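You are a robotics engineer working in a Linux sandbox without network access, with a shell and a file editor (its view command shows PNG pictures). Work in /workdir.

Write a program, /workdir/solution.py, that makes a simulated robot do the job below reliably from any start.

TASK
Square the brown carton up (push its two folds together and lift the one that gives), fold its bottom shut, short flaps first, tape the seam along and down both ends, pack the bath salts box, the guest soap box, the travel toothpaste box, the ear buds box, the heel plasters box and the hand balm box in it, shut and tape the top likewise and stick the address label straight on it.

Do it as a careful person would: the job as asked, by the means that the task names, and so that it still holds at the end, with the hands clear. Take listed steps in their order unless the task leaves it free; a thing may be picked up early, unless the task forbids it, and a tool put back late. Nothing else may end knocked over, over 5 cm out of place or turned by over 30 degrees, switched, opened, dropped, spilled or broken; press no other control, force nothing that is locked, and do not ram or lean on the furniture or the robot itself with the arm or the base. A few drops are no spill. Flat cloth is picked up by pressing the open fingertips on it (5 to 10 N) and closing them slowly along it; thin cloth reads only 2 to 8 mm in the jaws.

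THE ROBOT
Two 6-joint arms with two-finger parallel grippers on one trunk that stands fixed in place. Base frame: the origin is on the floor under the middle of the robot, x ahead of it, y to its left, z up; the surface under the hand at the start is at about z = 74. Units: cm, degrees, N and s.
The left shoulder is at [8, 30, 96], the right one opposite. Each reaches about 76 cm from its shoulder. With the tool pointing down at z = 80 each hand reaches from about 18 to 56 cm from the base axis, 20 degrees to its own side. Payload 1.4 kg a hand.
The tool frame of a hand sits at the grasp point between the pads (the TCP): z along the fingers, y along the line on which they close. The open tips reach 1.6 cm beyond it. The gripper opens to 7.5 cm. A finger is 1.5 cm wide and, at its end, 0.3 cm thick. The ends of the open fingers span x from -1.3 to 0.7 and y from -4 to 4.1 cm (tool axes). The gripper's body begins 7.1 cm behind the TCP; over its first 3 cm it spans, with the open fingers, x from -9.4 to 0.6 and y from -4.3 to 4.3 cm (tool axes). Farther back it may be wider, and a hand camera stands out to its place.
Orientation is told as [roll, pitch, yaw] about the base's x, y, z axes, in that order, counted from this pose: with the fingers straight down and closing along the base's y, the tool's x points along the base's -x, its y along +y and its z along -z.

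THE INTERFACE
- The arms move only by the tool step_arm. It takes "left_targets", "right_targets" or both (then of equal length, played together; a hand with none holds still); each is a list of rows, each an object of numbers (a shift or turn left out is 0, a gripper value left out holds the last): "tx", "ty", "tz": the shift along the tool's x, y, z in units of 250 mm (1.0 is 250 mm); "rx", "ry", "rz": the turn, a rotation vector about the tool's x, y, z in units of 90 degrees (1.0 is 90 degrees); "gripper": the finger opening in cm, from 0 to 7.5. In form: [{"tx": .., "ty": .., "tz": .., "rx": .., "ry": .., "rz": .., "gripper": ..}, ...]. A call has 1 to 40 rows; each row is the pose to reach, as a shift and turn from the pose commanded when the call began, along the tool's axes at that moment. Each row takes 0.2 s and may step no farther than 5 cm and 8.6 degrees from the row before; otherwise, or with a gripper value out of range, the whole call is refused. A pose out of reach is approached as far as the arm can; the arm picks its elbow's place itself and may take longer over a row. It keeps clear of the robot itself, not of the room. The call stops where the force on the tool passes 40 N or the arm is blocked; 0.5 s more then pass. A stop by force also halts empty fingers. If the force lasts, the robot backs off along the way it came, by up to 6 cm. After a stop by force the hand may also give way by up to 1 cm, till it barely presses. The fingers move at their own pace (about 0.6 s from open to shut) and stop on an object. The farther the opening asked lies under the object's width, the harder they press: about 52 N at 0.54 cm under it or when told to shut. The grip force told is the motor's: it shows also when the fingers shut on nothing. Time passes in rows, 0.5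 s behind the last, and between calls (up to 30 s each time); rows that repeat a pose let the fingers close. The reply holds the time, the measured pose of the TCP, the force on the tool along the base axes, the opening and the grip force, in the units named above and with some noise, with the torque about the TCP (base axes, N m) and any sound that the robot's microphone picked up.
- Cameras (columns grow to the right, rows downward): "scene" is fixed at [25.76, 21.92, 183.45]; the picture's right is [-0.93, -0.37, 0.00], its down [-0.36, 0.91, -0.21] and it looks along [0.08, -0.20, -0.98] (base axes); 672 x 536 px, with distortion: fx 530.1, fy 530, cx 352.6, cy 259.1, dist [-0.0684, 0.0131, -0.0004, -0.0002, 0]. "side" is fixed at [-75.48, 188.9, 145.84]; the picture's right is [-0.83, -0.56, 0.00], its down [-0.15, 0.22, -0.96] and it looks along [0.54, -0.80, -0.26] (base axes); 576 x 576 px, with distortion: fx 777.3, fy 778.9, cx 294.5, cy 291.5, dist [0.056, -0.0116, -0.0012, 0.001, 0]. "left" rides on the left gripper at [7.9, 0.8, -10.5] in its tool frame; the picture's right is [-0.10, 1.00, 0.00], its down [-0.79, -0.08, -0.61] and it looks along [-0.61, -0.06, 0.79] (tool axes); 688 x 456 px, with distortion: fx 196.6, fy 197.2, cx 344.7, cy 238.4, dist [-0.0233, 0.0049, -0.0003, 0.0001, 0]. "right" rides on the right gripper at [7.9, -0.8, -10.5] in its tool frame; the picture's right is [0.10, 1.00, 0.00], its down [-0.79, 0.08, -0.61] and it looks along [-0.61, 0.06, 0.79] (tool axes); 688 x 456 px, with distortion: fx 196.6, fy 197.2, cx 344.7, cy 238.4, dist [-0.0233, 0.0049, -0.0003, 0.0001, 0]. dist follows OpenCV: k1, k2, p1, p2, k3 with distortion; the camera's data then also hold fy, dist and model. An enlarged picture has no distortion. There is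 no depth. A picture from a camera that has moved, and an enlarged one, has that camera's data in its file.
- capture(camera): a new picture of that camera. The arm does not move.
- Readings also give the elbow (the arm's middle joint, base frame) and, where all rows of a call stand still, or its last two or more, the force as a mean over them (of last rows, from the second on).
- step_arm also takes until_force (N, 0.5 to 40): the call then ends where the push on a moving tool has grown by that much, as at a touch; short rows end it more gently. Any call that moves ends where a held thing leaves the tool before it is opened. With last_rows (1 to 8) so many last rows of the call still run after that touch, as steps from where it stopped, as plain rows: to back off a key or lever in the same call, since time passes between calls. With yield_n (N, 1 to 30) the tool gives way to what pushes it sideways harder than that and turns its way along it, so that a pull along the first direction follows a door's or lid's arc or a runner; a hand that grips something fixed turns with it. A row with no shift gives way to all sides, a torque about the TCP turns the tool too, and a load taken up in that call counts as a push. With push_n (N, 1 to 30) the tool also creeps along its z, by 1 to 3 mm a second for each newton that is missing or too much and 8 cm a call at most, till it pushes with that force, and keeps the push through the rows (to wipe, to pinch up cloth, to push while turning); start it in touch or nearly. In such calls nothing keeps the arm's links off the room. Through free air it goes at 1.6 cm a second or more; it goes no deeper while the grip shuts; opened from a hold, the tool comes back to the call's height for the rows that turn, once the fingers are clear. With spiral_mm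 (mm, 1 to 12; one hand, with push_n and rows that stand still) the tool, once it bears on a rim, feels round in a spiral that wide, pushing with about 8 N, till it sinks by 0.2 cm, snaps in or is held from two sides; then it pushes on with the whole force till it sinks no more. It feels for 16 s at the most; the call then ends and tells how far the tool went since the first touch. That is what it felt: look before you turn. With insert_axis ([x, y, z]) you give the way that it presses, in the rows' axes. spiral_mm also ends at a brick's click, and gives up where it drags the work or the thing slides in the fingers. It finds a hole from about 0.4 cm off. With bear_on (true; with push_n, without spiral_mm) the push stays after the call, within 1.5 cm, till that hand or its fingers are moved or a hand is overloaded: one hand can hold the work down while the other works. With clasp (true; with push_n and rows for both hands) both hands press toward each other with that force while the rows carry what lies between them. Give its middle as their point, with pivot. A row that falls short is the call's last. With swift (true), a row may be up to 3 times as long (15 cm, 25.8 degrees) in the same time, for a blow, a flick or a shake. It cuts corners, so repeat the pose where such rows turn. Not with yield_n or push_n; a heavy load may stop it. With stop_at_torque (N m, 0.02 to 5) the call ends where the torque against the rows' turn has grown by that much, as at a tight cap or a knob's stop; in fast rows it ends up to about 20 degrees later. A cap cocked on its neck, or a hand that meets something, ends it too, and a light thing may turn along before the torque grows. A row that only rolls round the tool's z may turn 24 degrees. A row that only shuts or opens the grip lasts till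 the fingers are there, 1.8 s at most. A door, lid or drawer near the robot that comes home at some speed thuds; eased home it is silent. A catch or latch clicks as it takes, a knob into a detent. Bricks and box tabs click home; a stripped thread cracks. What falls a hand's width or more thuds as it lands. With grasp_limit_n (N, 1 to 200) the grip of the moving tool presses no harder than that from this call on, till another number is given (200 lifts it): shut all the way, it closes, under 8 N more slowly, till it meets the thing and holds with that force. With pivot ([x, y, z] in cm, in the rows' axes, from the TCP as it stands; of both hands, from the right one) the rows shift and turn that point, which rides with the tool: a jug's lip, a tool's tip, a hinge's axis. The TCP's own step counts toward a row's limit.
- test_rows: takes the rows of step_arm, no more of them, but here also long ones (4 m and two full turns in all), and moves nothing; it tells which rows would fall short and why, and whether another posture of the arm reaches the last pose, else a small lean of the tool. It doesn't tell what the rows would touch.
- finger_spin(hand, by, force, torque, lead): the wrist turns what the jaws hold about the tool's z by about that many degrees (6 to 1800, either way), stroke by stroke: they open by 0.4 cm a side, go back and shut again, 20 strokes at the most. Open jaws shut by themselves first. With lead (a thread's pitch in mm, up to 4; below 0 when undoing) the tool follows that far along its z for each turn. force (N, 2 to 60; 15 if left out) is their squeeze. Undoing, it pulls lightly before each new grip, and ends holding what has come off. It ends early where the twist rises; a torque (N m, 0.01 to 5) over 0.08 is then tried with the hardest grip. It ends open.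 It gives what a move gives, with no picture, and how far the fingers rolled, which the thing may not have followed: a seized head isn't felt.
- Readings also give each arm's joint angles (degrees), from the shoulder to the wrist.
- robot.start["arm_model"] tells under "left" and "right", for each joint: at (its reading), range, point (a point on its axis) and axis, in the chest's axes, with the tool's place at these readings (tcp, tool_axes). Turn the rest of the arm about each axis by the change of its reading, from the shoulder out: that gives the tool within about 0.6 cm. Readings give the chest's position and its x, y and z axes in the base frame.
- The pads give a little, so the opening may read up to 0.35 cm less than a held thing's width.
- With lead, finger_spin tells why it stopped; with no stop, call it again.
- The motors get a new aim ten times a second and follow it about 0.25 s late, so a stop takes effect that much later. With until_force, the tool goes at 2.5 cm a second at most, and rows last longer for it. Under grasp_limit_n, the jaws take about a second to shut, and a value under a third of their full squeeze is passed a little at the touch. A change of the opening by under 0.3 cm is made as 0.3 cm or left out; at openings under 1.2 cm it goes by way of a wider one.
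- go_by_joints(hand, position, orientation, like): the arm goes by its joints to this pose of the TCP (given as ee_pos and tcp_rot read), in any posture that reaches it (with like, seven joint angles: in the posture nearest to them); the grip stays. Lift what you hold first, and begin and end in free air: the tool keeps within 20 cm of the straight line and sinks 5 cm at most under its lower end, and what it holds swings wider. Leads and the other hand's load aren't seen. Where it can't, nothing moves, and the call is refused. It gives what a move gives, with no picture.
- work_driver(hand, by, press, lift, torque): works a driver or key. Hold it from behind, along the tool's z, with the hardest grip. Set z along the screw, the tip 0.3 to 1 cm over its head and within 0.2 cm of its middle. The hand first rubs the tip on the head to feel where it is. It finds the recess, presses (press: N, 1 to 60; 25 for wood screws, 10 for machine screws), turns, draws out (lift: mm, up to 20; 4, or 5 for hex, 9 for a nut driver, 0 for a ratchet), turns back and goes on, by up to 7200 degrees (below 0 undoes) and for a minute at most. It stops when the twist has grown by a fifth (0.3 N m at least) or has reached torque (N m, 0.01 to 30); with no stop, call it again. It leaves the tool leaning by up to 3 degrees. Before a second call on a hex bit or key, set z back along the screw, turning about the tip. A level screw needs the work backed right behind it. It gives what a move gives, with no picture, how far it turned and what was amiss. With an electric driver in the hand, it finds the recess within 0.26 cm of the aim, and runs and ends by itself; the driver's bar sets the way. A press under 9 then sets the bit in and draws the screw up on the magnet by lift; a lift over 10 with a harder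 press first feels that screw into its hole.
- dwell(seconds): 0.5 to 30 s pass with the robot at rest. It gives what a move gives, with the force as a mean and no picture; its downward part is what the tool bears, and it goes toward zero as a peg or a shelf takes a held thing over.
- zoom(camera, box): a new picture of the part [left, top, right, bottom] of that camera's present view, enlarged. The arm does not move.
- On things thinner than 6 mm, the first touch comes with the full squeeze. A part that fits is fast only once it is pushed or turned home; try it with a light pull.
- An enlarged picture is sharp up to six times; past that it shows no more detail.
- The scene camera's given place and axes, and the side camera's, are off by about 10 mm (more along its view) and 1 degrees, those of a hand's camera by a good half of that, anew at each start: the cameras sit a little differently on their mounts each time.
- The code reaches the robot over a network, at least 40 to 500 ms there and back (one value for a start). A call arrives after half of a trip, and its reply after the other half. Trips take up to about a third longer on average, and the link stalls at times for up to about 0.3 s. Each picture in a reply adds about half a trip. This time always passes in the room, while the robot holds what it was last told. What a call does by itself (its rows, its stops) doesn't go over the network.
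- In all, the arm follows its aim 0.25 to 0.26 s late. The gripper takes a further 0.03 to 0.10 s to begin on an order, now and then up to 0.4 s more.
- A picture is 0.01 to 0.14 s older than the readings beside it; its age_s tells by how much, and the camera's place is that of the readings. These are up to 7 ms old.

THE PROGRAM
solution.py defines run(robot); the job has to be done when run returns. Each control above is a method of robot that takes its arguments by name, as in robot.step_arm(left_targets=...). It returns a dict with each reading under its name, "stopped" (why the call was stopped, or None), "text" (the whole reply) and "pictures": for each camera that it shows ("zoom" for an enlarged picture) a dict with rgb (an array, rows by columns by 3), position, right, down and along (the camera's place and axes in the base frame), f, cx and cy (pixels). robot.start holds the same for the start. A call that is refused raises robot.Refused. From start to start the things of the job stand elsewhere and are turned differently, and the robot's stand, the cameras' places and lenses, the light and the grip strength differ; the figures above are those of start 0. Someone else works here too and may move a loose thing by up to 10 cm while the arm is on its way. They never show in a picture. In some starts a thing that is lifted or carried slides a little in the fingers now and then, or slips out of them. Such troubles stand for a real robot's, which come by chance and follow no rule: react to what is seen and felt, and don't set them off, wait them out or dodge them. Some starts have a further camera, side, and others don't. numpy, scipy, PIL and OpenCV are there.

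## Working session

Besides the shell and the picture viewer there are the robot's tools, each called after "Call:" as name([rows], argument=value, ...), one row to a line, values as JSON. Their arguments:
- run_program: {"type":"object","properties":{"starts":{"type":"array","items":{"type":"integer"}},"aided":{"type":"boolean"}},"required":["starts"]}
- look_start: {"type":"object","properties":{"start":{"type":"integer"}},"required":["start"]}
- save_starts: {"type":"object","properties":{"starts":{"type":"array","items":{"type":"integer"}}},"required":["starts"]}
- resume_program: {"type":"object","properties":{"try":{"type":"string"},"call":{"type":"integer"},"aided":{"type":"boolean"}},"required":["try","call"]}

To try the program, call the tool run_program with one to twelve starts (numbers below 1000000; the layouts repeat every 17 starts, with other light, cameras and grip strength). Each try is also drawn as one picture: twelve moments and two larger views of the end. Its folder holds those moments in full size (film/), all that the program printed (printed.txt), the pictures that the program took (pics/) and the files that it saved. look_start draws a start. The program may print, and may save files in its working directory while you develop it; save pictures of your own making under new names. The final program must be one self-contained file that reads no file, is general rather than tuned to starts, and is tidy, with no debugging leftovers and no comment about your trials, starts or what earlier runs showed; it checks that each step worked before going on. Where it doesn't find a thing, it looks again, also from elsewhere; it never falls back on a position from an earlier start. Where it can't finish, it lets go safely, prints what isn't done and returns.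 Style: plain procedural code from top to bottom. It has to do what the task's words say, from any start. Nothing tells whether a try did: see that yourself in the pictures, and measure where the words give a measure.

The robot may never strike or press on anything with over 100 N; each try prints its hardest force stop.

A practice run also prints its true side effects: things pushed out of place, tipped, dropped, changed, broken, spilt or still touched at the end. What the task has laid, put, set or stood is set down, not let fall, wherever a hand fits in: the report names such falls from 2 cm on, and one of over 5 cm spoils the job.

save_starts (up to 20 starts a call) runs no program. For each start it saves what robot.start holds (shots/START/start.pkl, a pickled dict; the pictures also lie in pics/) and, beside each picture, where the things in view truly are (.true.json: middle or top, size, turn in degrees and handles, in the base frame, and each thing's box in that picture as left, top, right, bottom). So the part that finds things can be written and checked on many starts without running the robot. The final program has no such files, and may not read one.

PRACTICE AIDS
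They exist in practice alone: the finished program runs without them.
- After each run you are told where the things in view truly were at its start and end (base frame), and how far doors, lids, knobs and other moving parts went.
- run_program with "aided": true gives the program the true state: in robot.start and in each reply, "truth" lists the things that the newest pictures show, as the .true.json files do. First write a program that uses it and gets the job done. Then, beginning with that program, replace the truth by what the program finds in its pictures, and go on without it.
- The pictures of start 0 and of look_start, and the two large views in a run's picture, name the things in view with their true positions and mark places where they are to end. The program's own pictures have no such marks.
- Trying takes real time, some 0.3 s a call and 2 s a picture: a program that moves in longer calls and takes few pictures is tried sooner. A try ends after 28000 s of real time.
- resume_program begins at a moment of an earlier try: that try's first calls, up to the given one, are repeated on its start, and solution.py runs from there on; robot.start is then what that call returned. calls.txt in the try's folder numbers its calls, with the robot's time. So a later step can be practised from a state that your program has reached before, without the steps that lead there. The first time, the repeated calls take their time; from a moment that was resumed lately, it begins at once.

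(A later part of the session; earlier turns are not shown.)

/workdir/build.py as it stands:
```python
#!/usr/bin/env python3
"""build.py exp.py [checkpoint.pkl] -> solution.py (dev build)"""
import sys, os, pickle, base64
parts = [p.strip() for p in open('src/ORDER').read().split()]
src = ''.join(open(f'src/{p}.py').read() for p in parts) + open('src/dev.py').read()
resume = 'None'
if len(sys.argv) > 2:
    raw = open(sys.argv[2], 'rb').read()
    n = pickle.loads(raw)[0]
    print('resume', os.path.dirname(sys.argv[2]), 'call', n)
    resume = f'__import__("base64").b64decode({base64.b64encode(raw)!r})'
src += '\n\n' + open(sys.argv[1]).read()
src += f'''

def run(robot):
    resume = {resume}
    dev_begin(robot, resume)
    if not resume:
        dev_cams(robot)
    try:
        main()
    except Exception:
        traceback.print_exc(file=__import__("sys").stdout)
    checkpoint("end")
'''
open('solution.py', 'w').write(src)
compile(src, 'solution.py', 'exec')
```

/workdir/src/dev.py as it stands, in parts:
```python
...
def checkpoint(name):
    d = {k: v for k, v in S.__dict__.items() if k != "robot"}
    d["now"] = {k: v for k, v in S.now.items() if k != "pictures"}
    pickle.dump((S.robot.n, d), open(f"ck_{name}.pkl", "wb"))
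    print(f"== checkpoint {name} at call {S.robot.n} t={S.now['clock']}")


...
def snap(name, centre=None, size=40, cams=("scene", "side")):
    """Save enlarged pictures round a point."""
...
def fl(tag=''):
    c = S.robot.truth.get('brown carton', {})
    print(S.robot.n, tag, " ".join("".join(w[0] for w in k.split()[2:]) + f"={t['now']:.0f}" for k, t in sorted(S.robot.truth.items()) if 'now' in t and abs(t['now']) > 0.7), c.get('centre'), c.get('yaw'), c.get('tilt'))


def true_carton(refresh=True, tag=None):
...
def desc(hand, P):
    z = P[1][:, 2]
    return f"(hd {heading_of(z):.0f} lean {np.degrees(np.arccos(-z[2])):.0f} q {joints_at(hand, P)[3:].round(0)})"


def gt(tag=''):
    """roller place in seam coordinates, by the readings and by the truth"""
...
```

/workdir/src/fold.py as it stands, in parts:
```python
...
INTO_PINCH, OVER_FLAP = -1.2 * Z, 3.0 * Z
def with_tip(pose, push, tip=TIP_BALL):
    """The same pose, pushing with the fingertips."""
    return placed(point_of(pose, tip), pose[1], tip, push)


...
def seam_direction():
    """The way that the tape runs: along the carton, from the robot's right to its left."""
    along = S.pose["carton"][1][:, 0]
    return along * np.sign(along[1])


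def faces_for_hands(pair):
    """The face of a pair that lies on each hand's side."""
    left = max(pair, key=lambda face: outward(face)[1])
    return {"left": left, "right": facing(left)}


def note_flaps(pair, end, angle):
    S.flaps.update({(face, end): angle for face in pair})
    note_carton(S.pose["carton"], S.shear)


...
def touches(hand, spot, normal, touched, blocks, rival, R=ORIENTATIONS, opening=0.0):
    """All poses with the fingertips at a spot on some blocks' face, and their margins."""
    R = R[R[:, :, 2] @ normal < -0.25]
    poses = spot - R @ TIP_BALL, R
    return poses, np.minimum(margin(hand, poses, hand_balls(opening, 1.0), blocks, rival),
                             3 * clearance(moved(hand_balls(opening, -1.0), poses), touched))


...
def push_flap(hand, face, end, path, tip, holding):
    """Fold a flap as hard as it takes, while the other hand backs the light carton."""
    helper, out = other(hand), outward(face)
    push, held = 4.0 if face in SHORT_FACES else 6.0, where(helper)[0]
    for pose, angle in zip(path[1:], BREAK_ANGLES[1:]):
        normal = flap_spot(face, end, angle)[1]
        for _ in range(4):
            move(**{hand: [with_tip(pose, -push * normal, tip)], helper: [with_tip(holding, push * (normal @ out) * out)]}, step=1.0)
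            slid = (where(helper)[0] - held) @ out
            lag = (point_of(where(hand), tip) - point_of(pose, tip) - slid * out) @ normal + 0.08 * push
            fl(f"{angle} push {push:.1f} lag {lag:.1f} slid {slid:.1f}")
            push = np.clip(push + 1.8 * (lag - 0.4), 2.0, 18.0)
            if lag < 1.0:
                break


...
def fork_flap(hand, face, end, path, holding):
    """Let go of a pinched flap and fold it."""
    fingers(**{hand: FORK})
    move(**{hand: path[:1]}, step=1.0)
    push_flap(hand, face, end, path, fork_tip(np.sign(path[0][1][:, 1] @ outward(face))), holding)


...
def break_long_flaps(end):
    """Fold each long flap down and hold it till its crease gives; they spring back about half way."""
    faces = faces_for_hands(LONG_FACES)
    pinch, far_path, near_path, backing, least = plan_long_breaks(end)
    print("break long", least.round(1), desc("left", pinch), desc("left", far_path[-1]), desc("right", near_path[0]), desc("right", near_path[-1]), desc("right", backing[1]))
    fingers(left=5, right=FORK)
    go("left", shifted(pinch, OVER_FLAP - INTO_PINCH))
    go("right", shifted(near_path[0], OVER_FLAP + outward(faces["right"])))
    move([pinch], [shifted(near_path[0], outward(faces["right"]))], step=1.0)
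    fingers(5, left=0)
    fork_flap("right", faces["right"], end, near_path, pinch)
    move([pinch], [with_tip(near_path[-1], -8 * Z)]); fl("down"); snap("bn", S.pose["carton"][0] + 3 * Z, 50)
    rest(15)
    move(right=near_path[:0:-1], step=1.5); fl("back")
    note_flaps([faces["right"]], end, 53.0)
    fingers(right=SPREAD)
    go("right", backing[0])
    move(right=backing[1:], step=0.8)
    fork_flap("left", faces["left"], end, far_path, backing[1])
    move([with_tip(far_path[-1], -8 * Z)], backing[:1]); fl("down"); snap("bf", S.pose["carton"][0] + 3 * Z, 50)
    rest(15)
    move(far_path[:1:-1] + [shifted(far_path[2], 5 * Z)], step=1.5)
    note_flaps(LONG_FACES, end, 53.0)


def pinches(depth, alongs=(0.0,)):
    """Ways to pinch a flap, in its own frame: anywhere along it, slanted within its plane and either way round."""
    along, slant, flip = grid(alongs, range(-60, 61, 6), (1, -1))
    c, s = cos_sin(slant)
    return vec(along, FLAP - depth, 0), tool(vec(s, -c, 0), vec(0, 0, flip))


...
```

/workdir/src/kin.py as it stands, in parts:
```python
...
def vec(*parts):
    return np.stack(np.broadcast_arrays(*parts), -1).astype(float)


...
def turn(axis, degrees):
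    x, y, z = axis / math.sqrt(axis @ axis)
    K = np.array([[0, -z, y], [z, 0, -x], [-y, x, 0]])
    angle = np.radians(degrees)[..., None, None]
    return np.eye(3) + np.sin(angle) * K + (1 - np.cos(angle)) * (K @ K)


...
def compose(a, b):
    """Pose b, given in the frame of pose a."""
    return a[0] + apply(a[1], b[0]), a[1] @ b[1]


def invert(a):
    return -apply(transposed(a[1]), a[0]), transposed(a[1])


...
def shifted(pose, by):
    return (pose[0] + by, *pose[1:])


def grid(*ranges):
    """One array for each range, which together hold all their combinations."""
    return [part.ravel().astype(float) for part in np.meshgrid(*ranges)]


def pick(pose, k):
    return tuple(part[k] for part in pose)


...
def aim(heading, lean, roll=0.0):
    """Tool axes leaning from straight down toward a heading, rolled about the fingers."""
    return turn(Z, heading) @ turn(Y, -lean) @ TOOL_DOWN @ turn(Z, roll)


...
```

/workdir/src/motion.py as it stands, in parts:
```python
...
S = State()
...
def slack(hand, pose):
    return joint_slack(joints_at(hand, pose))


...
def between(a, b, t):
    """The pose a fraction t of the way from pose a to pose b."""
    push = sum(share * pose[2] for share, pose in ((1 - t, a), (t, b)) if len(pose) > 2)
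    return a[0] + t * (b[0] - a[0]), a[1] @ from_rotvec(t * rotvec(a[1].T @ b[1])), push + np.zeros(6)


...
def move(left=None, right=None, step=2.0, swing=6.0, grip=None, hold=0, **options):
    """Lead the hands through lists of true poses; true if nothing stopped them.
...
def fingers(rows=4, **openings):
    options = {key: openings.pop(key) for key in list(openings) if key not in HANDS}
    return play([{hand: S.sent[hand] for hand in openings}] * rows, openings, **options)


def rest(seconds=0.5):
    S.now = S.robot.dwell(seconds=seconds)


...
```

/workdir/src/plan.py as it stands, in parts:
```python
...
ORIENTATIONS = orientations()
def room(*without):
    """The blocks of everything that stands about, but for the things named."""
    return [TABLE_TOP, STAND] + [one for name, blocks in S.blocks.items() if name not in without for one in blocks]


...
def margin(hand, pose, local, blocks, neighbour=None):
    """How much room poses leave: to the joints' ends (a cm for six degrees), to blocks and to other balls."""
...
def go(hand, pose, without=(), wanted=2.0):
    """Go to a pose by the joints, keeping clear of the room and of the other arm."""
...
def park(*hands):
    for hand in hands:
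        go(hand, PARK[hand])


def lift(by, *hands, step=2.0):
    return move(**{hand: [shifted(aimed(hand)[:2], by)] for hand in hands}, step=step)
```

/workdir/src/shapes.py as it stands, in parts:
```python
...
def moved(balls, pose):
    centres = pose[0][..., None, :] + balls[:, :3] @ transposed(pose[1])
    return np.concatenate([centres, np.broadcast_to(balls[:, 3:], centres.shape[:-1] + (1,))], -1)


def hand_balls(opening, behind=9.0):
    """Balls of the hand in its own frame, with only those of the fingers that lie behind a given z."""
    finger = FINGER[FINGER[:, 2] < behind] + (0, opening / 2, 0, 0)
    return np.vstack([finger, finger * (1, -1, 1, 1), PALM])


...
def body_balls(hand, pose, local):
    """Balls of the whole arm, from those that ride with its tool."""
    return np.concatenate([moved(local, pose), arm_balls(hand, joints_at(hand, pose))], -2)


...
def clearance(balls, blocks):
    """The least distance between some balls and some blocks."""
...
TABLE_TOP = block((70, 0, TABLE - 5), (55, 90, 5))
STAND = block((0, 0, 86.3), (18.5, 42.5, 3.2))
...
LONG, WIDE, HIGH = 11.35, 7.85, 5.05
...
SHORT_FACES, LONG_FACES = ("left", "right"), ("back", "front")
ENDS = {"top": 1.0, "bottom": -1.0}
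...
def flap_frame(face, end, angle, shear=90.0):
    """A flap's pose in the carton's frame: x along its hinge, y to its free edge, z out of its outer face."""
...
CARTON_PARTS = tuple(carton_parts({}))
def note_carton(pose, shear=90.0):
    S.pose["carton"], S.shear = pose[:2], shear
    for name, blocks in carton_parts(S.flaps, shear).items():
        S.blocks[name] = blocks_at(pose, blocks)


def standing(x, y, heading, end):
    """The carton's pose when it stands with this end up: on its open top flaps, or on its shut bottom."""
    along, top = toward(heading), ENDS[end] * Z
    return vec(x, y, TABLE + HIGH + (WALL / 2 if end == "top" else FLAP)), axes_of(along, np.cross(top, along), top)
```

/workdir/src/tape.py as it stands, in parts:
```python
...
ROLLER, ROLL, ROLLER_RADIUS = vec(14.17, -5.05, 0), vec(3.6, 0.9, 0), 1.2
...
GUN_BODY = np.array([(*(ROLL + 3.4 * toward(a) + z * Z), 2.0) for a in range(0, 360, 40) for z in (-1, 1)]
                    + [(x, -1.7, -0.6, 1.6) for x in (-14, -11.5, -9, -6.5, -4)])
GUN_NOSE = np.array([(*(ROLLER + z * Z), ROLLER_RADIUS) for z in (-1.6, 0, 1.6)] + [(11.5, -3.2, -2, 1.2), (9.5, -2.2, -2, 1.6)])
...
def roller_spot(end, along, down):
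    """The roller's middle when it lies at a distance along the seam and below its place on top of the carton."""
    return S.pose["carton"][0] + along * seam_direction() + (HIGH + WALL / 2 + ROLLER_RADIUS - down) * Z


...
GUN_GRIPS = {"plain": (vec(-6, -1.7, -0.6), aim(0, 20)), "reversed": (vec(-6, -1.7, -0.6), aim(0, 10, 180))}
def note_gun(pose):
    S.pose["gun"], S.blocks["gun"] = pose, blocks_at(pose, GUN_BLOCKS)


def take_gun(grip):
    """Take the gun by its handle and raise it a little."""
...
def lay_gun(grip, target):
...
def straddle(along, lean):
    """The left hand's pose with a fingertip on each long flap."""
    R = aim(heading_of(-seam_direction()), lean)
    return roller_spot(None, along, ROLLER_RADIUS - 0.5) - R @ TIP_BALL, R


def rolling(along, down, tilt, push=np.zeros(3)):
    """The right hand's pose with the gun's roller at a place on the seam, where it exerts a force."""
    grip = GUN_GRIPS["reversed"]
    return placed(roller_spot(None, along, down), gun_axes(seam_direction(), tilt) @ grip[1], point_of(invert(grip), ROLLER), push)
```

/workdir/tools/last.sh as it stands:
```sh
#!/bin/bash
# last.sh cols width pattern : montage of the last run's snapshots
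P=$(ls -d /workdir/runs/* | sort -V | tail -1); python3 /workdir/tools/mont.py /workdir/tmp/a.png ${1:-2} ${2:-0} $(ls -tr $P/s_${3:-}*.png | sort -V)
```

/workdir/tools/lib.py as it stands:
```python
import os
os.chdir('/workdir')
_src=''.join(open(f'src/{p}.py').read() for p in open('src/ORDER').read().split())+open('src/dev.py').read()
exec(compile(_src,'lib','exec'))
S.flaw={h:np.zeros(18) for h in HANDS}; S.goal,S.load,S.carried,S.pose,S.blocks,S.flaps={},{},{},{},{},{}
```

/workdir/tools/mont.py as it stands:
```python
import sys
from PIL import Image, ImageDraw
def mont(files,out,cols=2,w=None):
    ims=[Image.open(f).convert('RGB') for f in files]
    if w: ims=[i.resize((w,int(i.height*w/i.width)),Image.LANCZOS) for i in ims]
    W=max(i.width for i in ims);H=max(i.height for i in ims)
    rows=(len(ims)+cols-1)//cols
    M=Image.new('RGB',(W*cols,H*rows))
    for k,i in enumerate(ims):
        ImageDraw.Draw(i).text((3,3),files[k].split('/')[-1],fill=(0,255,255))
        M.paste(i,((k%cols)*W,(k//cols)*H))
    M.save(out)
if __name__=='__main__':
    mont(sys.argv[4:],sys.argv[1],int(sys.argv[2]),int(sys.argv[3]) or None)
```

Call:
resume_program(try="runs/043_start5", call=186, aided=true)

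```text
start 5: the program ran to its end; ended at 368 s after 19 calls; force stops 1, the hardest at 40 N; side effects: parcel back bottom is still touched; parcel front bottom is still touched; parcel gun is still touched; picture: runs/044_start5/film.png
truly, at the start (base frame, cm): brown carton middle [50.3, 3.5, 74.2], turned -90.0 degrees; bath salts box middle [52.3, 31.6, 76.0], turned -140.0 degrees; brown carton inside top [45.8, 3.5, 81.8], turned -90.0 degrees; guest soap box middle [43.6, 20.6, 75.5], turned 149.0 degrees; travel toothpaste box middle [70.2, 3.2, 75.4], turned -93.0 degrees; ear buds box middle [60.4, -30.4, 75.9], turned 28.0 degrees; heel plasters box middle [54.5, 46.1, 75.2], turned -149.0 degrees; hand balm box middle [46.7, -31.2, 76.0], turned -75.0 degrees; address label middle [69.8, 25.5, 81.5], turned -74.0 degrees; brown carton back bottom flap middle [41.3, -11.5, 75.1], turned to 0.0 degrees (shut 90.0, open 0.0); brown carton right bottom flap middle [41.7, -15.0, 74.4], turned to -0.0 degrees (shut 90.0, open 0.0); brown carton back wall middle [50.2, -11.5, 75.1], turned to 178.0 degrees (shut 90.0, open 0.0); brown carton front bottom flap middle [41.4, 3.5, 74.2], turned to 0.0 degrees (shut 90.0, open 0.0); brown carton left bottom flap middle [41.8, 7.0, 74.8], turned to 0.0 degrees (shut 90.0, open 0.0); brown carton left wall middle [50.3, 7.0, 74.8], turned to 2.0 degrees (shut 90.0, open 0.0); brown carton back top flap middle [59.1, -11.5, 75.1], turned to 0.0 degrees (shut 90.0, open 0.0)
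truly, at the end (base frame, cm): brown carton middle [31.9, -1.8, 86.6], turned -63.0 degrees; bath salts box middle [52.3, 31.6, 76.0], turned -140.0 degrees; brown carton inside top [38.7, 1.6, 91.1], turned -63.0 degrees; guest soap box middle [43.6, 21.0, 75.5], turned 151.0 degrees; travel toothpaste box middle [70.2, 3.2, 75.4], turned -93.0 degrees; ear buds box middle [59.7, -29.0, 75.9], turned 11.0 degrees; heel plasters box middle [54.5, 46.1, 75.2], turned -149.0 degrees; hand balm box middle [46.7, -31.2, 76.0], turned -75.0 degrees; address label middle [69.8, 25.5, 81.5], turned -74.0 degrees; brown carton back bottom flap middle [43.2, 3.1, 94.1], turned to 51.2 degrees (shut 90.0, open 0.0); brown carton front bottom flap middle [35.2, -0.1, 92.5], turned to 78.6 degrees (shut 90.0, open 0.0); brown carton left bottom flap middle [35.5, 7.9, 91.0], turned to 94.1 degrees (shut 90.0, open 0.0); brown carton right bottom flap middle [42.3, -5.2, 91.3], turned to 90.6 degrees (shut 90.0, open 0.0); red tape gun middle [42.1, -11.0, 102.5], turned -87.0 degrees; brown carton back wall middle [45.9, 4.5, 86.6], turned to 92.6 degrees (shut 90.0, open 0.0); brown carton left wall middle [33.9, 11.4, 86.6], turned to 87.4 degrees (shut 90.0, open 0.0)
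truly, parts that move: brown carton back bottom flap turns from 90 (shut) to 0 (open) degrees: 0 at the start, 0 to 84.7 on the way, 51.2 at the end; brown carton right bottom flap turns from 90 (shut) to 0 (open) degrees: -0 at the start, -0 to 90.6 on the way, 90.6 at the end; brown carton back wall turns from 90 (shut) to 0 (open) degrees: 178 at the start, 92.2 to 178 on the way, 92.6 at the end; brown carton front bottom flap turns from 90 (shut) to 0 (open) degrees: 0 at the start, 0 to 90.4 on the way, 78.6 at the end; brown carton left bottom flap turns from 90 (shut) to 0 (open) degrees: 0 at the start, 0 to 94.2 on the way, 94.1 at the end; brown carton left wall turns from 90 (shut) to 0 (open) degrees: 2 at the start, 2 to 87.8 on the way, 87.4 at the end; brown carton back top flap turns from 90 (shut) to 0 (open) degrees: 0 at the start, 0 to 0 on the way, 0 at the end; brown carton right wall turns from 90 (shut) to 0 (open) degrees: 87.6 at the start, 87.4 to 87.6 on the way, 87.4 at the end
188 C start O=[42.3 -2.5 86.6] hd=-57 e3=[ 0. -0. -1.] th=87 err=0.0 bb=77 fb=86 ft=2 lb=94 rb=90
191 C held O=[42.3 -2.5 86.6] hd=-57 e3=[ 0. -0. -1.] th=87 err=0.0 bb=84 fb=90 ft=2 lb=94 rb=90
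193 near roller [-15.4   0.1  -4. ] b=10 F [-3. -7. -2.] 2.18 gun err [ 0.   0.9 -0.5] C [35.7, -6.5, 86.6] -57.0 bbf=84 bw=93 fbf=90
== checkpoint near at call 193 t=350.4
194 touch roller [-12.7   0.2  -4.2] b=10 F [-2. -5. -3.] 2.18 gun err [-0.   0.9 -0.5] C [35.7, -6.5, 86.6] -57.0 bbf=84 bw=93 fbf=90
  [call 195 heard: rip]
195 press roller [-12.3   0.2  -4.2] b=10 F [-5. -3. -4.] 2.18 gun err [-0.3  0.9 -0.4] C [35.6, -6.5, 86.6] -57.0 bbf=84 bw=93 fbf=90
  [call 198 heard: rip]
198 up roller [-12.2   0.5  -0.9] b=9 F [-5. -4. -4.] 2.18 gun err [-0.2  0.9 -0.5] C [35.6, -6.5, 86.6] -57.0 bbf=84 bw=93 fbf=90
199 edge roller [-12.1   4.1  -4.4] b=10 F [-4.  1. -2.] 2.18 gun err [-0.2  1.  -0.3] C [35.6, -6.5, 86.6] -57.0 bbf=84 bw=93 fbf=90
  [call 202 heard: snap]
202 -6 roller [-10.7   4.8  -3.8] b=20 F [-8. -3. -1.] 2.18 gun err [-0.3  1.  -0.2] C [34.6, -5.8, 86.9] -58.0 bbf=85 bw=93 fbf=90
  [call 203 step_arm: stopped in row 11 (left hand): the force on the tool passed its limit at 40 N (the readings are from after the]
203 0 roller [-8.5  7.9 -4.7] b=23 F [ 1. -1. -1.] 2.18 gun err [ 0.3  0.7 -0.3] C [31.9, -1.8, 86.6] -63.0 bbf=51 bw=93 fbf=78
dict_keys(['brown carton', 'bath salts box', 'brown carton inside', 'guest soap box', 'travel toothpaste box', 'ear buds box', 'heel plasters box', 'hand balm box', 'address label', 'red tape gun', 'brown carton back bottom flap', 'brown carton front bottom flap', 'brown carton left bottom flap', 'brown carton right bottom flap', 'brown carton back wall', 'brown carton left wall'])
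== checkpoint end at call 205 t=367.3
```

```bash
cd /workdir && tools/last.sh 1 1100
```

```text
(no output)
```

View /workdir/tmp/a.png

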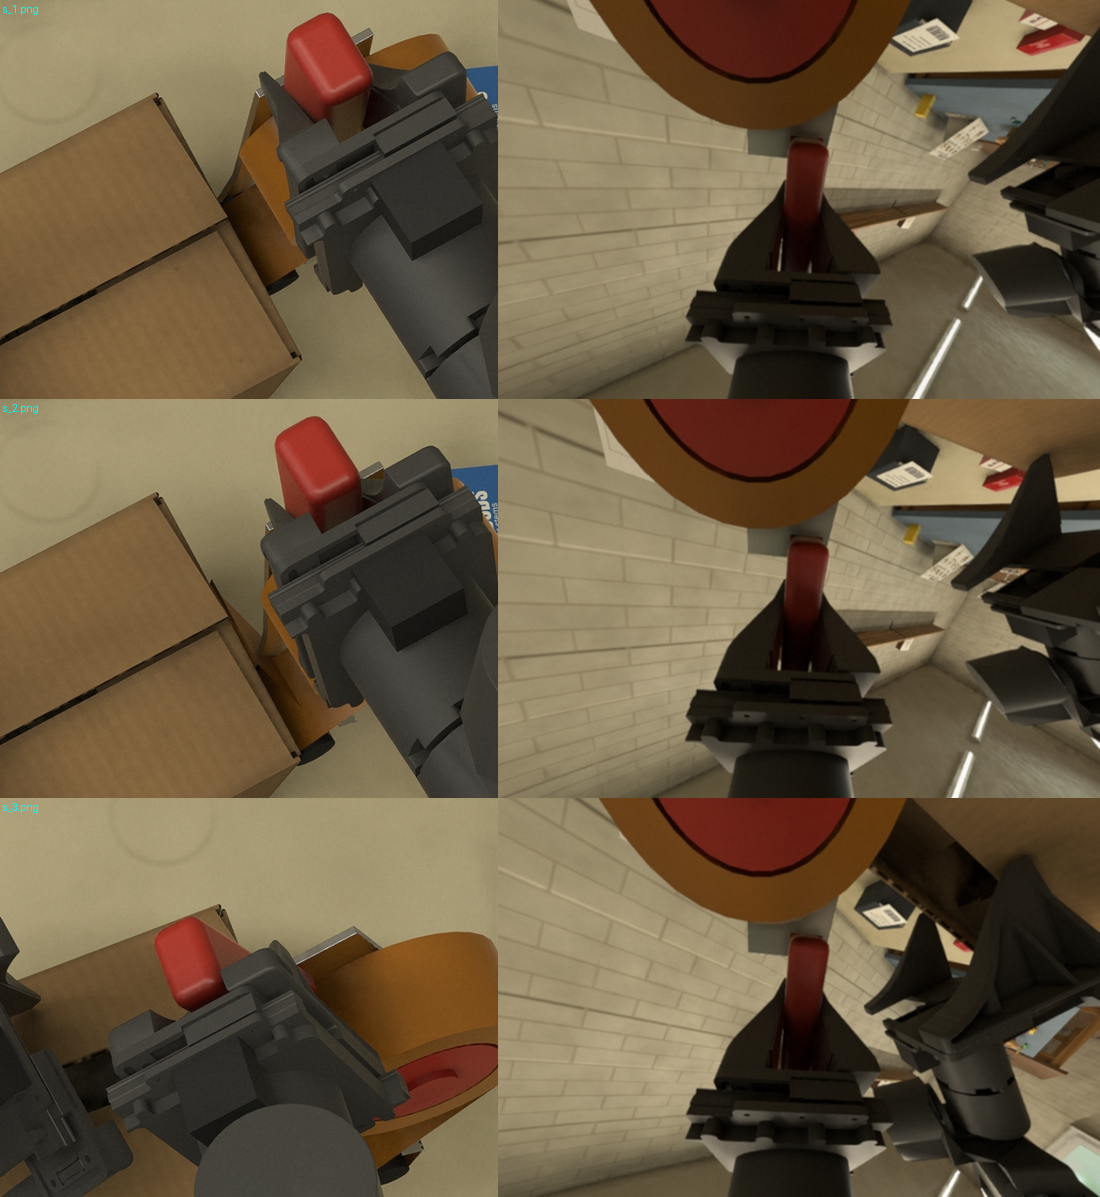

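```bash
cd /workdir && cat > exp/e33.py <<'EOF'
def main():
    t=seam_direction(); E=LONG+1.2
    GUN_GRIPS['reversed']=(vec(-6.5,-1.7,-1.5),GUN_GRIPS['reversed'][1])
    move(right=[rolling(-E-2,4,10),rolling(-E,4,10)],step=0.6); gt('touch')
    move(right=[rolling(-E,4,10,3*t)],step=0.6,hold=4); gt('press')
    move(right=[rolling(-E,1.5,10,3*t+2*Z)],step=0.6,hold=1); gt('up')
    move(right=[rolling(-E,-1.5,10,3*Z)],step=0.6,hold=1); gt('above')
    move(right=[rolling(-9.5,-1.5,10,3*t)],step=0.6,hold=1); gt('over'); snap('1',roller_spot(None,-E,0),25,('scene',))
    move(right=[rolling(-9.5,0,10,3*t),rolling(-9.5,0,10,3*t-6*Z)],step=0.4,hold=1); gt('down')
    move(right=[rolling(-5,0,10,3*t-6*Z)],step=0.6,hold=1); gt('-5')
    move(right=[rolling(-1,0,10,3*t-6*Z)],step=0.6,hold=1); gt('-1'); snap('2',roller_spot(None,-6,0),30,('scene','side'))
    checkpoint('half')
    P=straddle(6,50)
    move([P,shifted(P,3*Z+3*t),shifted(P,6*Z+15*t)],step=1); gt('left off');  snap('3',roller_spot(None,-3,0),30,('scene','side'))
    checkpoint('off')
    for a in (3,7,10.5):
        move(right=[rolling(a,0,20,3*t-6*Z)],step=0.6,hold=1); gt(a)
    snap('4',roller_spot(None,3,0),35,('scene','side'))
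EOF
python3 build.py exp/e33.py runs/044_start5/ck_near.pkl
```

```text
resume runs/044_start5 call 193
```

Call:
resume_program(try="runs/044_start5", call=193, aided=true)

```text
start 5: the program ran to its end; ended at 388 s after 19 calls; force stops 0; side effects: parcel gun is still touched; picture: runs/045_start5/film.png
truly, at the start (base frame, cm): brown carton middle [50.3, 3.5, 74.2], turned -90.0 degrees; bath salts box middle [52.3, 31.6, 76.0], turned -140.0 degrees; brown carton inside top [45.8, 3.5, 81.8], turned -90.0 degrees; guest soap box middle [43.6, 20.6, 75.5], turned 149.0 degrees; travel toothpaste box middle [70.2, 3.2, 75.4], turned -93.0 degrees; ear buds box middle [60.4, -30.4, 75.9], turned 28.0 degrees; heel plasters box middle [54.5, 46.1, 75.2], turned -149.0 degrees; hand balm box middle [46.7, -31.2, 76.0], turned -75.0 degrees; address label middle [69.8, 25.5, 81.5], turned -74.0 degrees; brown carton back bottom flap middle [41.3, -11.5, 75.1], turned to 0.0 degrees (shut 90.0, open 0.0); brown carton right bottom flap middle [41.7, -15.0, 74.4], turned to -0.0 degrees (shut 90.0, open 0.0); brown carton back wall middle [50.2, -11.5, 75.1], turned to 178.0 degrees (shut 90.0, open 0.0); brown carton front bottom flap middle [41.4, 3.5, 74.2], turned to 0.0 degrees (shut 90.0, open 0.0); brown carton left bottom flap middle [41.8, 7.0, 74.8], turned to 0.0 degrees (shut 90.0, open 0.0); brown carton left wall middle [50.3, 7.0, 74.8], turned to 2.0 degrees (shut 90.0, open 0.0); brown carton back top flap middle [59.1, -11.5, 75.1], turned to 0.0 degrees (shut 90.0, open 0.0)
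truly, at the end (base frame, cm): brown carton middle [35.9, -7.0, 86.6], turned -56.0 degrees; bath salts box middle [52.3, 31.6, 76.0], turned -140.0 degrees; brown carton inside top [42.2, -2.6, 91.1], turned -56.0 degrees; guest soap box middle [43.6, 21.0, 75.5], turned 151.0 degrees; travel toothpaste box middle [70.2, 3.2, 75.4], turned -93.0 degrees; ear buds box middle [59.7, -29.0, 75.9], turned 11.0 degrees; heel plasters box middle [54.5, 46.1, 75.2], turned -149.0 degrees; hand balm box middle [46.7, -31.2, 76.0], turned -75.0 degrees; address label middle [69.8, 25.5, 81.5], turned -74.0 degrees; red tape gun middle [34.2, 8.5, 104.4], turned -67.0 degrees; brown carton left wall middle [36.1, 6.3, 86.6], turned to 87.4 degrees (shut 90.0, open 0.0); brown carton left bottom flap middle [38.1, 3.1, 91.1], turned to 94.1 degrees (shut 90.0, open 0.0); brown carton left top flap middle [36.1, 6.3, 78.2], turned to 1.2 degrees (shut 90.0, open 0.0); brown carton front bottom flap middle [39.0, -4.8, 91.7], turned to 90.4 degrees (shut 90.0, open 0.0); brown carton back bottom flap middle [45.8, -1.0, 91.7], turned to 90.3 degrees (shut 90.0, open 0.0); brown carton back wall middle [48.9, 1.1, 86.6], turned to 92.6 degrees (shut 90.0, open 0.0)
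truly, parts that move: brown carton back bottom flap turns from 90 (shut) to 0 (open) degrees: 0 at the start, 0 to 90.3 on the way, 90.3 at the end; brown carton right bottom flap turns from 90 (shut) to 0 (open) degrees: -0 at the start, -0 to 91 on the way, 91 at the end; brown carton back wall turns from 90 (shut) to 0 (open) degrees: 178 at the start, 92.6 to 178 on the way, 92.6 at the end; brown carton front bottom flap turns from 90 (shut) to 0 (open) degrees: 0 at the start, 0 to 90.4 on the way, 90.4 at the end; brown carton left bottom flap turns from 90 (shut) to 0 (open) degrees: 0 at the start, 0 to 94.1 on the way, 94.1 at the end; brown carton left wall turns from 90 (shut) to 0 (open) degrees: 2 at the start, 2 to 87.4 on the way, 87.4 at the end; brown carton back top flap turns from 90 (shut) to 0 (open) degrees: 0 at the start, 0 to 0 on the way, 0 at the end; brown carton left top flap turns from 90 (shut) to 0 (open) degrees: 1.2 at the start, 1.2 to 1.2 on the way, 1.2 at the end
194 touch roller [-12.8   0.2  -4.2] b=10 F [-3. -6. -2.] 2.18 gun err [ 0.1 -0.1  0. ] C [35.7, -6.5, 86.6] -57.0 bbf=84 bw=93 fbf=90
195 press roller [-12.5   0.2  -4.2] b=10 F [-6. -5. -3.] 2.18 gun err [-0.1  0.   0.1] C [35.6, -6.5, 86.6] -57.0 bbf=84 bw=93 fbf=90
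196 up roller [-12.1  -1.   -0.3] b=10 F [-2. -0. -7.] 2.18 gun err [-0.1  0.1  0. ] C [35.6, -6.5, 86.6] -57.0 bbf=84 bw=93 fbf=90
197 above roller [-13.   -1.6   3.9] b=11 F [ 1.  1. -9.] 2.18 gun err [0.4 0.  0.1] C [35.6, -6.5, 86.6] -57.0 bbf=84 bw=93 fbf=90
198 over roller [-6.1  0.3  1.2] b=6 F [-1. -3. -2.] 2.18 gun err [ 0.1 -0.   0.1] C [35.6, -6.5, 86.6] -57.0 bbf=84 bw=93 fbf=90
  [call 200 heard: rip]
200 down roller [-5.9  0.3 -0.3] b=5 F [-1. -1.  4.] 2.18 gun err [0.1 0.  0.3] C [35.6, -6.5, 86.6] -57.0 bbf=90 bw=93 fbf=90
  [call 201 heard: rip]
201 -5 roller [-2.   0.1 -0.3] b=6 F [-2. -3.  3.] 2.18 gun err [0.2 0.  0.2] C [35.6, -6.5, 86.6] -57.0 bbf=90 bw=93 fbf=90
  [call 202 heard: rip, rip]
202 -1 roller [ 2.   0.3 -0.2] b=6 F [-2.  4. -2.] 2.18 gun err [ 0.3 -0.1  0.2] C [35.6, -6.5, 86.6] -57.0 bbf=90 bw=93 fbf=90
== checkpoint half at call 204 t=372.0
205 left off roller [ 2.1  0.2 -0.2] b=6 F [-2.  2.  0.] 2.18 gun err [ 0.2 -0.1  0.2] C [35.6, -6.5, 86.6] -57.0 bbf=90 fbf=90
== checkpoint off at call 207 t=379.6
  [call 208 heard: rip, rip]
208 3 roller [ 6.4 -0.6 -0.1] b=15 F [-4.  2. -2.] 2.18 gun err [ 0.4 -0.1  0.2] C [35.6, -6.5, 86.6] -57.0 bbf=90 bw=93 fbf=90
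  [call 209 heard: rip, rip]
209 7 roller [11.3 -0.5 -0.3] b=14 F [-3.  4. -2.] 2.18 gun err [ 0.5 -0.1  0. ] C [34.6, -5.5, 87.3] -57.0 bbf=90 bw=93 fbf=90
  [call 210 heard: snap]
210 10.5 roller [13.8  2.2 -3.5] b=17 F [-1.  0. -3.] 2.18 gun err [ 0.6 -0.1 -0.1] C [35.9, -7.0, 86.6] -56.0 bbf=90 bw=93 fbf=90
== checkpoint end at call 212 t=388.0
```

```bash
cd /workdir && tools/last.sh 2 800
```

```text
(no output)
```

View /workdir/tmp/a.png

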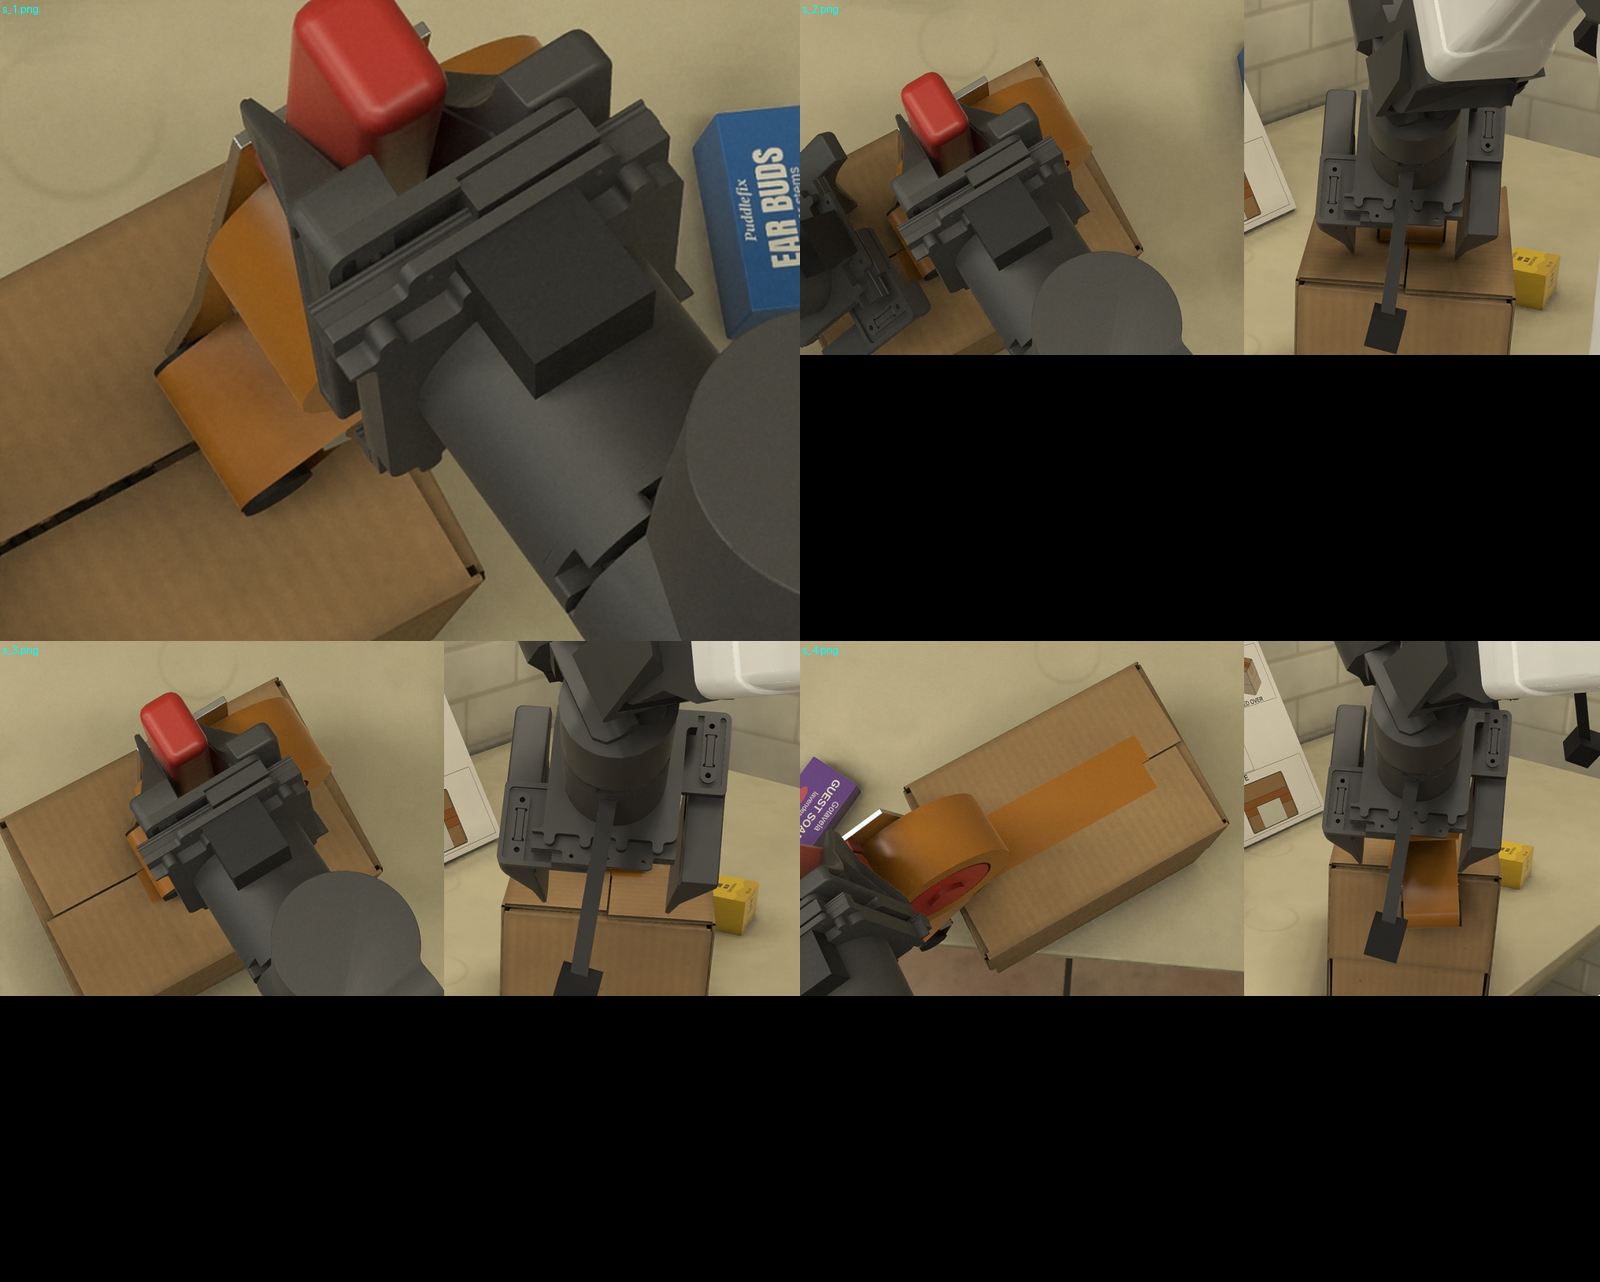

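```bash
cd /workdir && cat >> src/tape.py <<'EOF'


END_WALL = LONG + ROLLER_RADIUS
LAST_WALL = ((9.5, 0, 30), (END_WALL + 1, -1, 55), (END_WALL, 7, 55), (END_WALL, 7, 35))


def gun_and_arm(pose):
    local = np.vstack([hand_balls(2.2), moved(np.vstack([GUN_BODY, GUN_NOSE]), invert(GUN_GRIPS["reversed"]))])
    return body_balls("right", pose, local)


def plan_hold():
    """The left hand's pose that presses on the carton's top while the gun works on the last wall, and its margin."""
    rival = np.vstack([gun_and_arm(rolling(*stage)) for stage in LAST_WALL])
    options = []
    for along, aside in zip(*grid((-7, -3, 1), (2, 5))):
        spot = roller_spot(None, along, ROLLER_RADIUS - 0.5) + aside * np.cross(seam_direction(), Z)
        poses, margins = touches("left", spot, Z, S.blocks["walls"], room(*CARTON_PARTS), rival, ORIENTATIONS[ORIENTATIONS[:, 2, 2] < -0.6])
        k = np.argmax(np.minimum(margins, 3) - 0.5 * poses[1][:, 2, 2])
        options.append((min(margins[k], 3) - 0.1 * aside, margins[k], pick(poses, k), along, aside))
    return max(options, key=lambda option: option[0])[1:]
EOF
cat > tmp/t2.py <<'EOF'
exec(open('/workdir/tools/lib.py').read())
E=END_WALL
for end in ENDS:
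  print(end)
  for hd in (-15,-25,-35,-45,-55):
    row=[]
    for x,y in ((38,0),(44,-8),(44,0),(44,8),(50,-8),(50,0),(50,8)):
        S.flaps={(f,e):90 for f in SHORT_FACES+LONG_FACES for e in {'bottom',end}}
        note_carton(standing(x,y,hd,end))
        P=[rolling(*st) for st in ((-E,3,10),(-E,-1,10),(0,0,10))+LAST_WALL]
        m=min(min(slack('right',p)/6, clearance(gun_and_arm(p),[STAND,TABLE_TOP])+0.5) for p in P)
        h=plan_hold()
        row.append("%4.1f %4.1f (%2d,%d)"%(m,h[0],h[2],h[3]))
    print("%4d"%hd,' |'.join(row))
EOF
time python3 tmp/t2.py
```

```text
top
 -15 -2.4  4.0 (-7,2) |-0.6  3.0 (-7,2) |-0.6  3.7 (-7,2) |-0.6  3.1 (-7,2) | 0.1  4.0 (-7,2) | 1.1  3.0 (-7,2) | 1.1  3.8 (-7,2)
 -25 -1.6  3.8 (-7,2) |-1.4  3.3 (-7,2) |-1.4  4.0 (-7,2) |-1.4  0.8 ( 1,5) | 1.2  3.2 (-7,2) | 1.2  3.1 (-7,2) | 1.2  0.3 ( 1,5)
 -35 -1.6  2.2 (-7,5) |-1.4  3.3 (-3,2) |-1.4  1.0 ( 1,5) |-1.4 -3.0 ( 1,2) | 2.0  2.5 ( 1,5) | 2.0  0.4 ( 1,5) | 2.0 -2.4 ( 1,2)
 -45 -1.6 -2.2 ( 1,5) |-0.6  0.9 ( 1,5) |-0.6 -1.9 ( 1,5) |-0.6 -4.6 ( 1,2) | 3.9 -0.3 ( 1,5) | 3.9 -2.0 ( 1,2) | 3.9 -3.6 ( 1,2)
 -55 -1.6 -4.6 ( 1,2) | 0.9 -1.4 ( 1,5) | 0.9 -3.6 ( 1,2) | 0.9 -4.9 (-3,2) | 3.9 -2.3 ( 1,2) | 3.9 -3.0 ( 1,2) | 2.9 -4.5 ( 1,2)
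bottom
 -15  2.9  3.0 (-7,2) | 1.1  3.1 (-7,2) | 3.4  3.0 (-7,2) | 5.1  3.7 (-7,2) | 1.3  3.2 (-7,2) |-0.8  3.9 (-7,2) |-1.4  3.0 (-3,2)
 -25  3.2  3.5 (-7,2) | 2.9  3.3 (-7,2) | 5.7  3.2 (-7,2) | 5.7  0.7 (-7,5) | 3.3  3.2 (-7,5) | 5.3  2.7 (-3,2) | 2.8  0.0 ( 1,5)
 -35  3.9  1.9 (-3,5) | 5.1  3.0 (-3,2) | 5.7  0.9 ( 1,5) | 5.7 -3.0 ( 1,2) | 5.5  2.3 ( 1,5) | 7.1  0.2 ( 1,5) | 6.2 -2.6 ( 1,2)
 -45  5.3 -1.8 ( 1,5) | 5.8  0.3 ( 1,5) | 5.8 -2.4 ( 1,2) | 5.8 -3.7 ( 1,2) | 7.0 -0.3 ( 1,5) | 7.8 -2.4 ( 1,2) | 7.3 -3.3 ( 1,2)
 -55  4.3 -4.3 ( 1,2) | 5.6 -2.7 ( 1,2) | 5.4 -3.5 ( 1,2) |-0.2 -4.0 (-7,2) | 6.9 -2.9 ( 1,2) | 6.5 -3.3 ( 1,2) |-1.4 -4.2 ( 1,2)
real	0m53.576s
user	0m38.037s
sys	0m14.638s
```

```bash
cd /workdir && python3 - <<'EOF'
s=open('src/fold.py').read()
s=s.replace('''    fork_flap("left", faces["left"], end, far_path, backing[1])
    move([with_tip(far_path[-1], -8 * Z)], backing[:1]); fl("down"); snap("bf", S.pose["carton"][0] + 3 * Z, 50)
    rest(15)
    move(far_path[:1:-1] + [shifted(far_path[2], 5 * Z)], step=1.5)
    note_flaps(LONG_FACES, end, 53.0)
''','''    fork_flap("left", faces["left"], end, far_path[:5], backing[1])
    move([far_path[3], far_path[2], shifted(far_path[2], 4 * Z)], backing[::-1], step=1.5)
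    note_flaps([faces["left"]], end, 37.0)


def drag_by_far_flap(end, target):
    """Pinch the far long flap and slide the carton to a pose."""
    start, far = S.pose["carton"], faces_for_hands(LONG_FACES)["left"]
    grips = compose(flap_frame(far, end, 0, S.shear), pinches(1.5))
    margins = np.minimum(margin("left", compose(start, grips), hand_balls(5), room((far, end))), slack("left", compose(target, grips)) / 6)
    grip = pick(grips, np.argmax(np.minimum(margins, slack("left", shifted(compose(start, grips), OVER_FLAP - INTO_PINCH)) / 6)))
    fingers(left=5)
    go("left", shifted(compose(start, grip), OVER_FLAP - INTO_PINCH))
    move([compose(start, grip)], step=1.0)
    fingers(5, left=0)
    move([compose(between(start, target, t), grip) for t in np.linspace(0, 1, 5)], step=1.0, swing=3.0, hold=2)
    fingers(left=4)
    lift(OVER_FLAP - INTO_PINCH, "left")
    note_carton(target, S.shear)
''').replace('''fl("down"); snap("bn", S.pose["carton"][0] + 3 * Z, 50)''','').replace("-8 * Z)]); \n","-8 * Z)])\n")
s=s.replace('''            fl(f"{angle} push {push:.1f} lag {lag:.1f} slid {slid:.1f}")\n''','')
open('src/fold.py','w').write(s)
s=open('src/tape.py').read()
s+='''

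def hold_flaps_down(end):
    """Press both long flaps shut with the left hand, a finger on each."""
    pose, aside = straddle(6, 50), np.cross(seam_direction(), Z)
    fingers(left=7.5)
    go("left", shifted(pose, 7 * Z + 0.8 * aside))
    move([with_tip(shifted(pose, 3.5 * Z + 0.8 * aside), -4 * Z), with_tip(shifted(pose, 1.5 * Z), -10 * Z), with_tip(pose, -20 * Z)], step=0.7)
    note_flaps(LONG_FACES, end, 90.0)


def tape_seam():
    """Roll tape up the first end wall, along the seam and down the last wall, and cut it there."""
    ahead, down = 6 * seam_direction(), -6 * Z
    go("right", rolling(-END_WALL - 2.5, 4.2, 10))
    move(right=[rolling(-END_WALL, 4.2, 10), rolling(-END_WALL, 4.2, 10, ahead)], step=0.6, hold=3); gt('press')
    move(right=[rolling(-END_WALL, 2.2, 10, ahead), rolling(-END_WALL, 2.2, 10)], step=0.6); gt('up')
    move(right=[rolling(-END_WALL - 0.5, -1, 10), rolling(-10.2, -1, 10), rolling(-10.2, 0, 10)], step=0.6, hold=1); gt('over')
    move(right=[rolling(-10.2, 0, 10, down), rolling(1, 0, 10, down)], step=0.6); gt('half')
    pose = straddle(6, 50)
    move([pose, shifted(pose, 3 * Z + 2 * seam_direction())], step=1.0)
    fingers(left=0)
    go("left", (vec(35, 35, 105), aim(-10, 30)))
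    move(right=[rolling(9.5, 0, 30, down)], step=0.6); gt('9.5')
    checkpoint('top')
    last_wall()


def last_wall():
    ahead, down = 6 * seam_direction(), -6 * Z
    least, pose, *_ = plan_hold(); print('hold', least, _, desc('left', pose))
    go("left", shifted(pose, 3 * Z))
    move([pose, with_tip(pose, -22 * Z)], step=0.8)
    move(right=[rolling(9.5, 0, 30), rolling(10, -1, 35), rolling(END_WALL + 1, -1, 55), rolling(END_WALL + 1, 2.4, 55), rolling(END_WALL, 2.4, 55)], step=0.7); gt('wall')
    move(right=[rolling(END_WALL, 2.4, 55, -ahead)], step=0.5, hold=1); gt('press')
    move(right=[rolling(END_WALL, 7.5, 55, -ahead)], step=0.5, hold=1); gt('down'); snap('a', roller_spot(None, 8, 3), 35)
    checkpoint('down')
    for tilt in (48, 41, 34, 27):
        move(right=[rolling(END_WALL, 7.5, tilt, -ahead)], step=0.5, hold=1); gt(tilt)
    move(right=[rolling(END_WALL + 1, 7.5, 27), rolling(END_WALL + 4, 5, 27), rolling(END_WALL + 2, -8, 20)], step=1.0); gt('off')
    move([pose, shifted(pose, 4 * Z)])
'''
open('src/tape.py','w').write(s)
EOF
cat > exp/e34.py <<'EOF'
def main():
    true_carton(tag='start')
    park('right')
    drag_by_far_flap('bottom', standing(48,-4,-30,'bottom')); true_carton(tag='dragged')
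    break_long_flaps('bottom'); true_carton(tag='broken')
    park('right')
    hold_flaps_down('bottom'); true_carton(tag='held')
    note_gun((vec(50.9,-45.2,76.9), turn(Z,5.0)))
    take_gun(GUN_GRIPS['plain'])
    turned=(vec(46,-50,76.9), turn(Z,62.0))
    lay_gun(GUN_GRIPS['plain'], turned)
    take_gun(GUN_GRIPS['reversed']); lift(8*Z,'right')
    GUN_GRIPS['reversed']=(vec(-6.5,-1.7,-1.5),GUN_GRIPS['reversed'][1])
    checkpoint('gun')
    tape_seam()
    park('left'); go('right',shifted(compose(turned,GUN_GRIPS['reversed']),10*Z))
    true_carton(tag='taped'); snap('b', roller_spot(None, 0, 3), 35)
    checkpoint('taped')
EOF
python3 build.py exp/e34.py runs/039_start5/ck_foldedleft.pkl
```

```text
resume runs/039_start5 call 114
```

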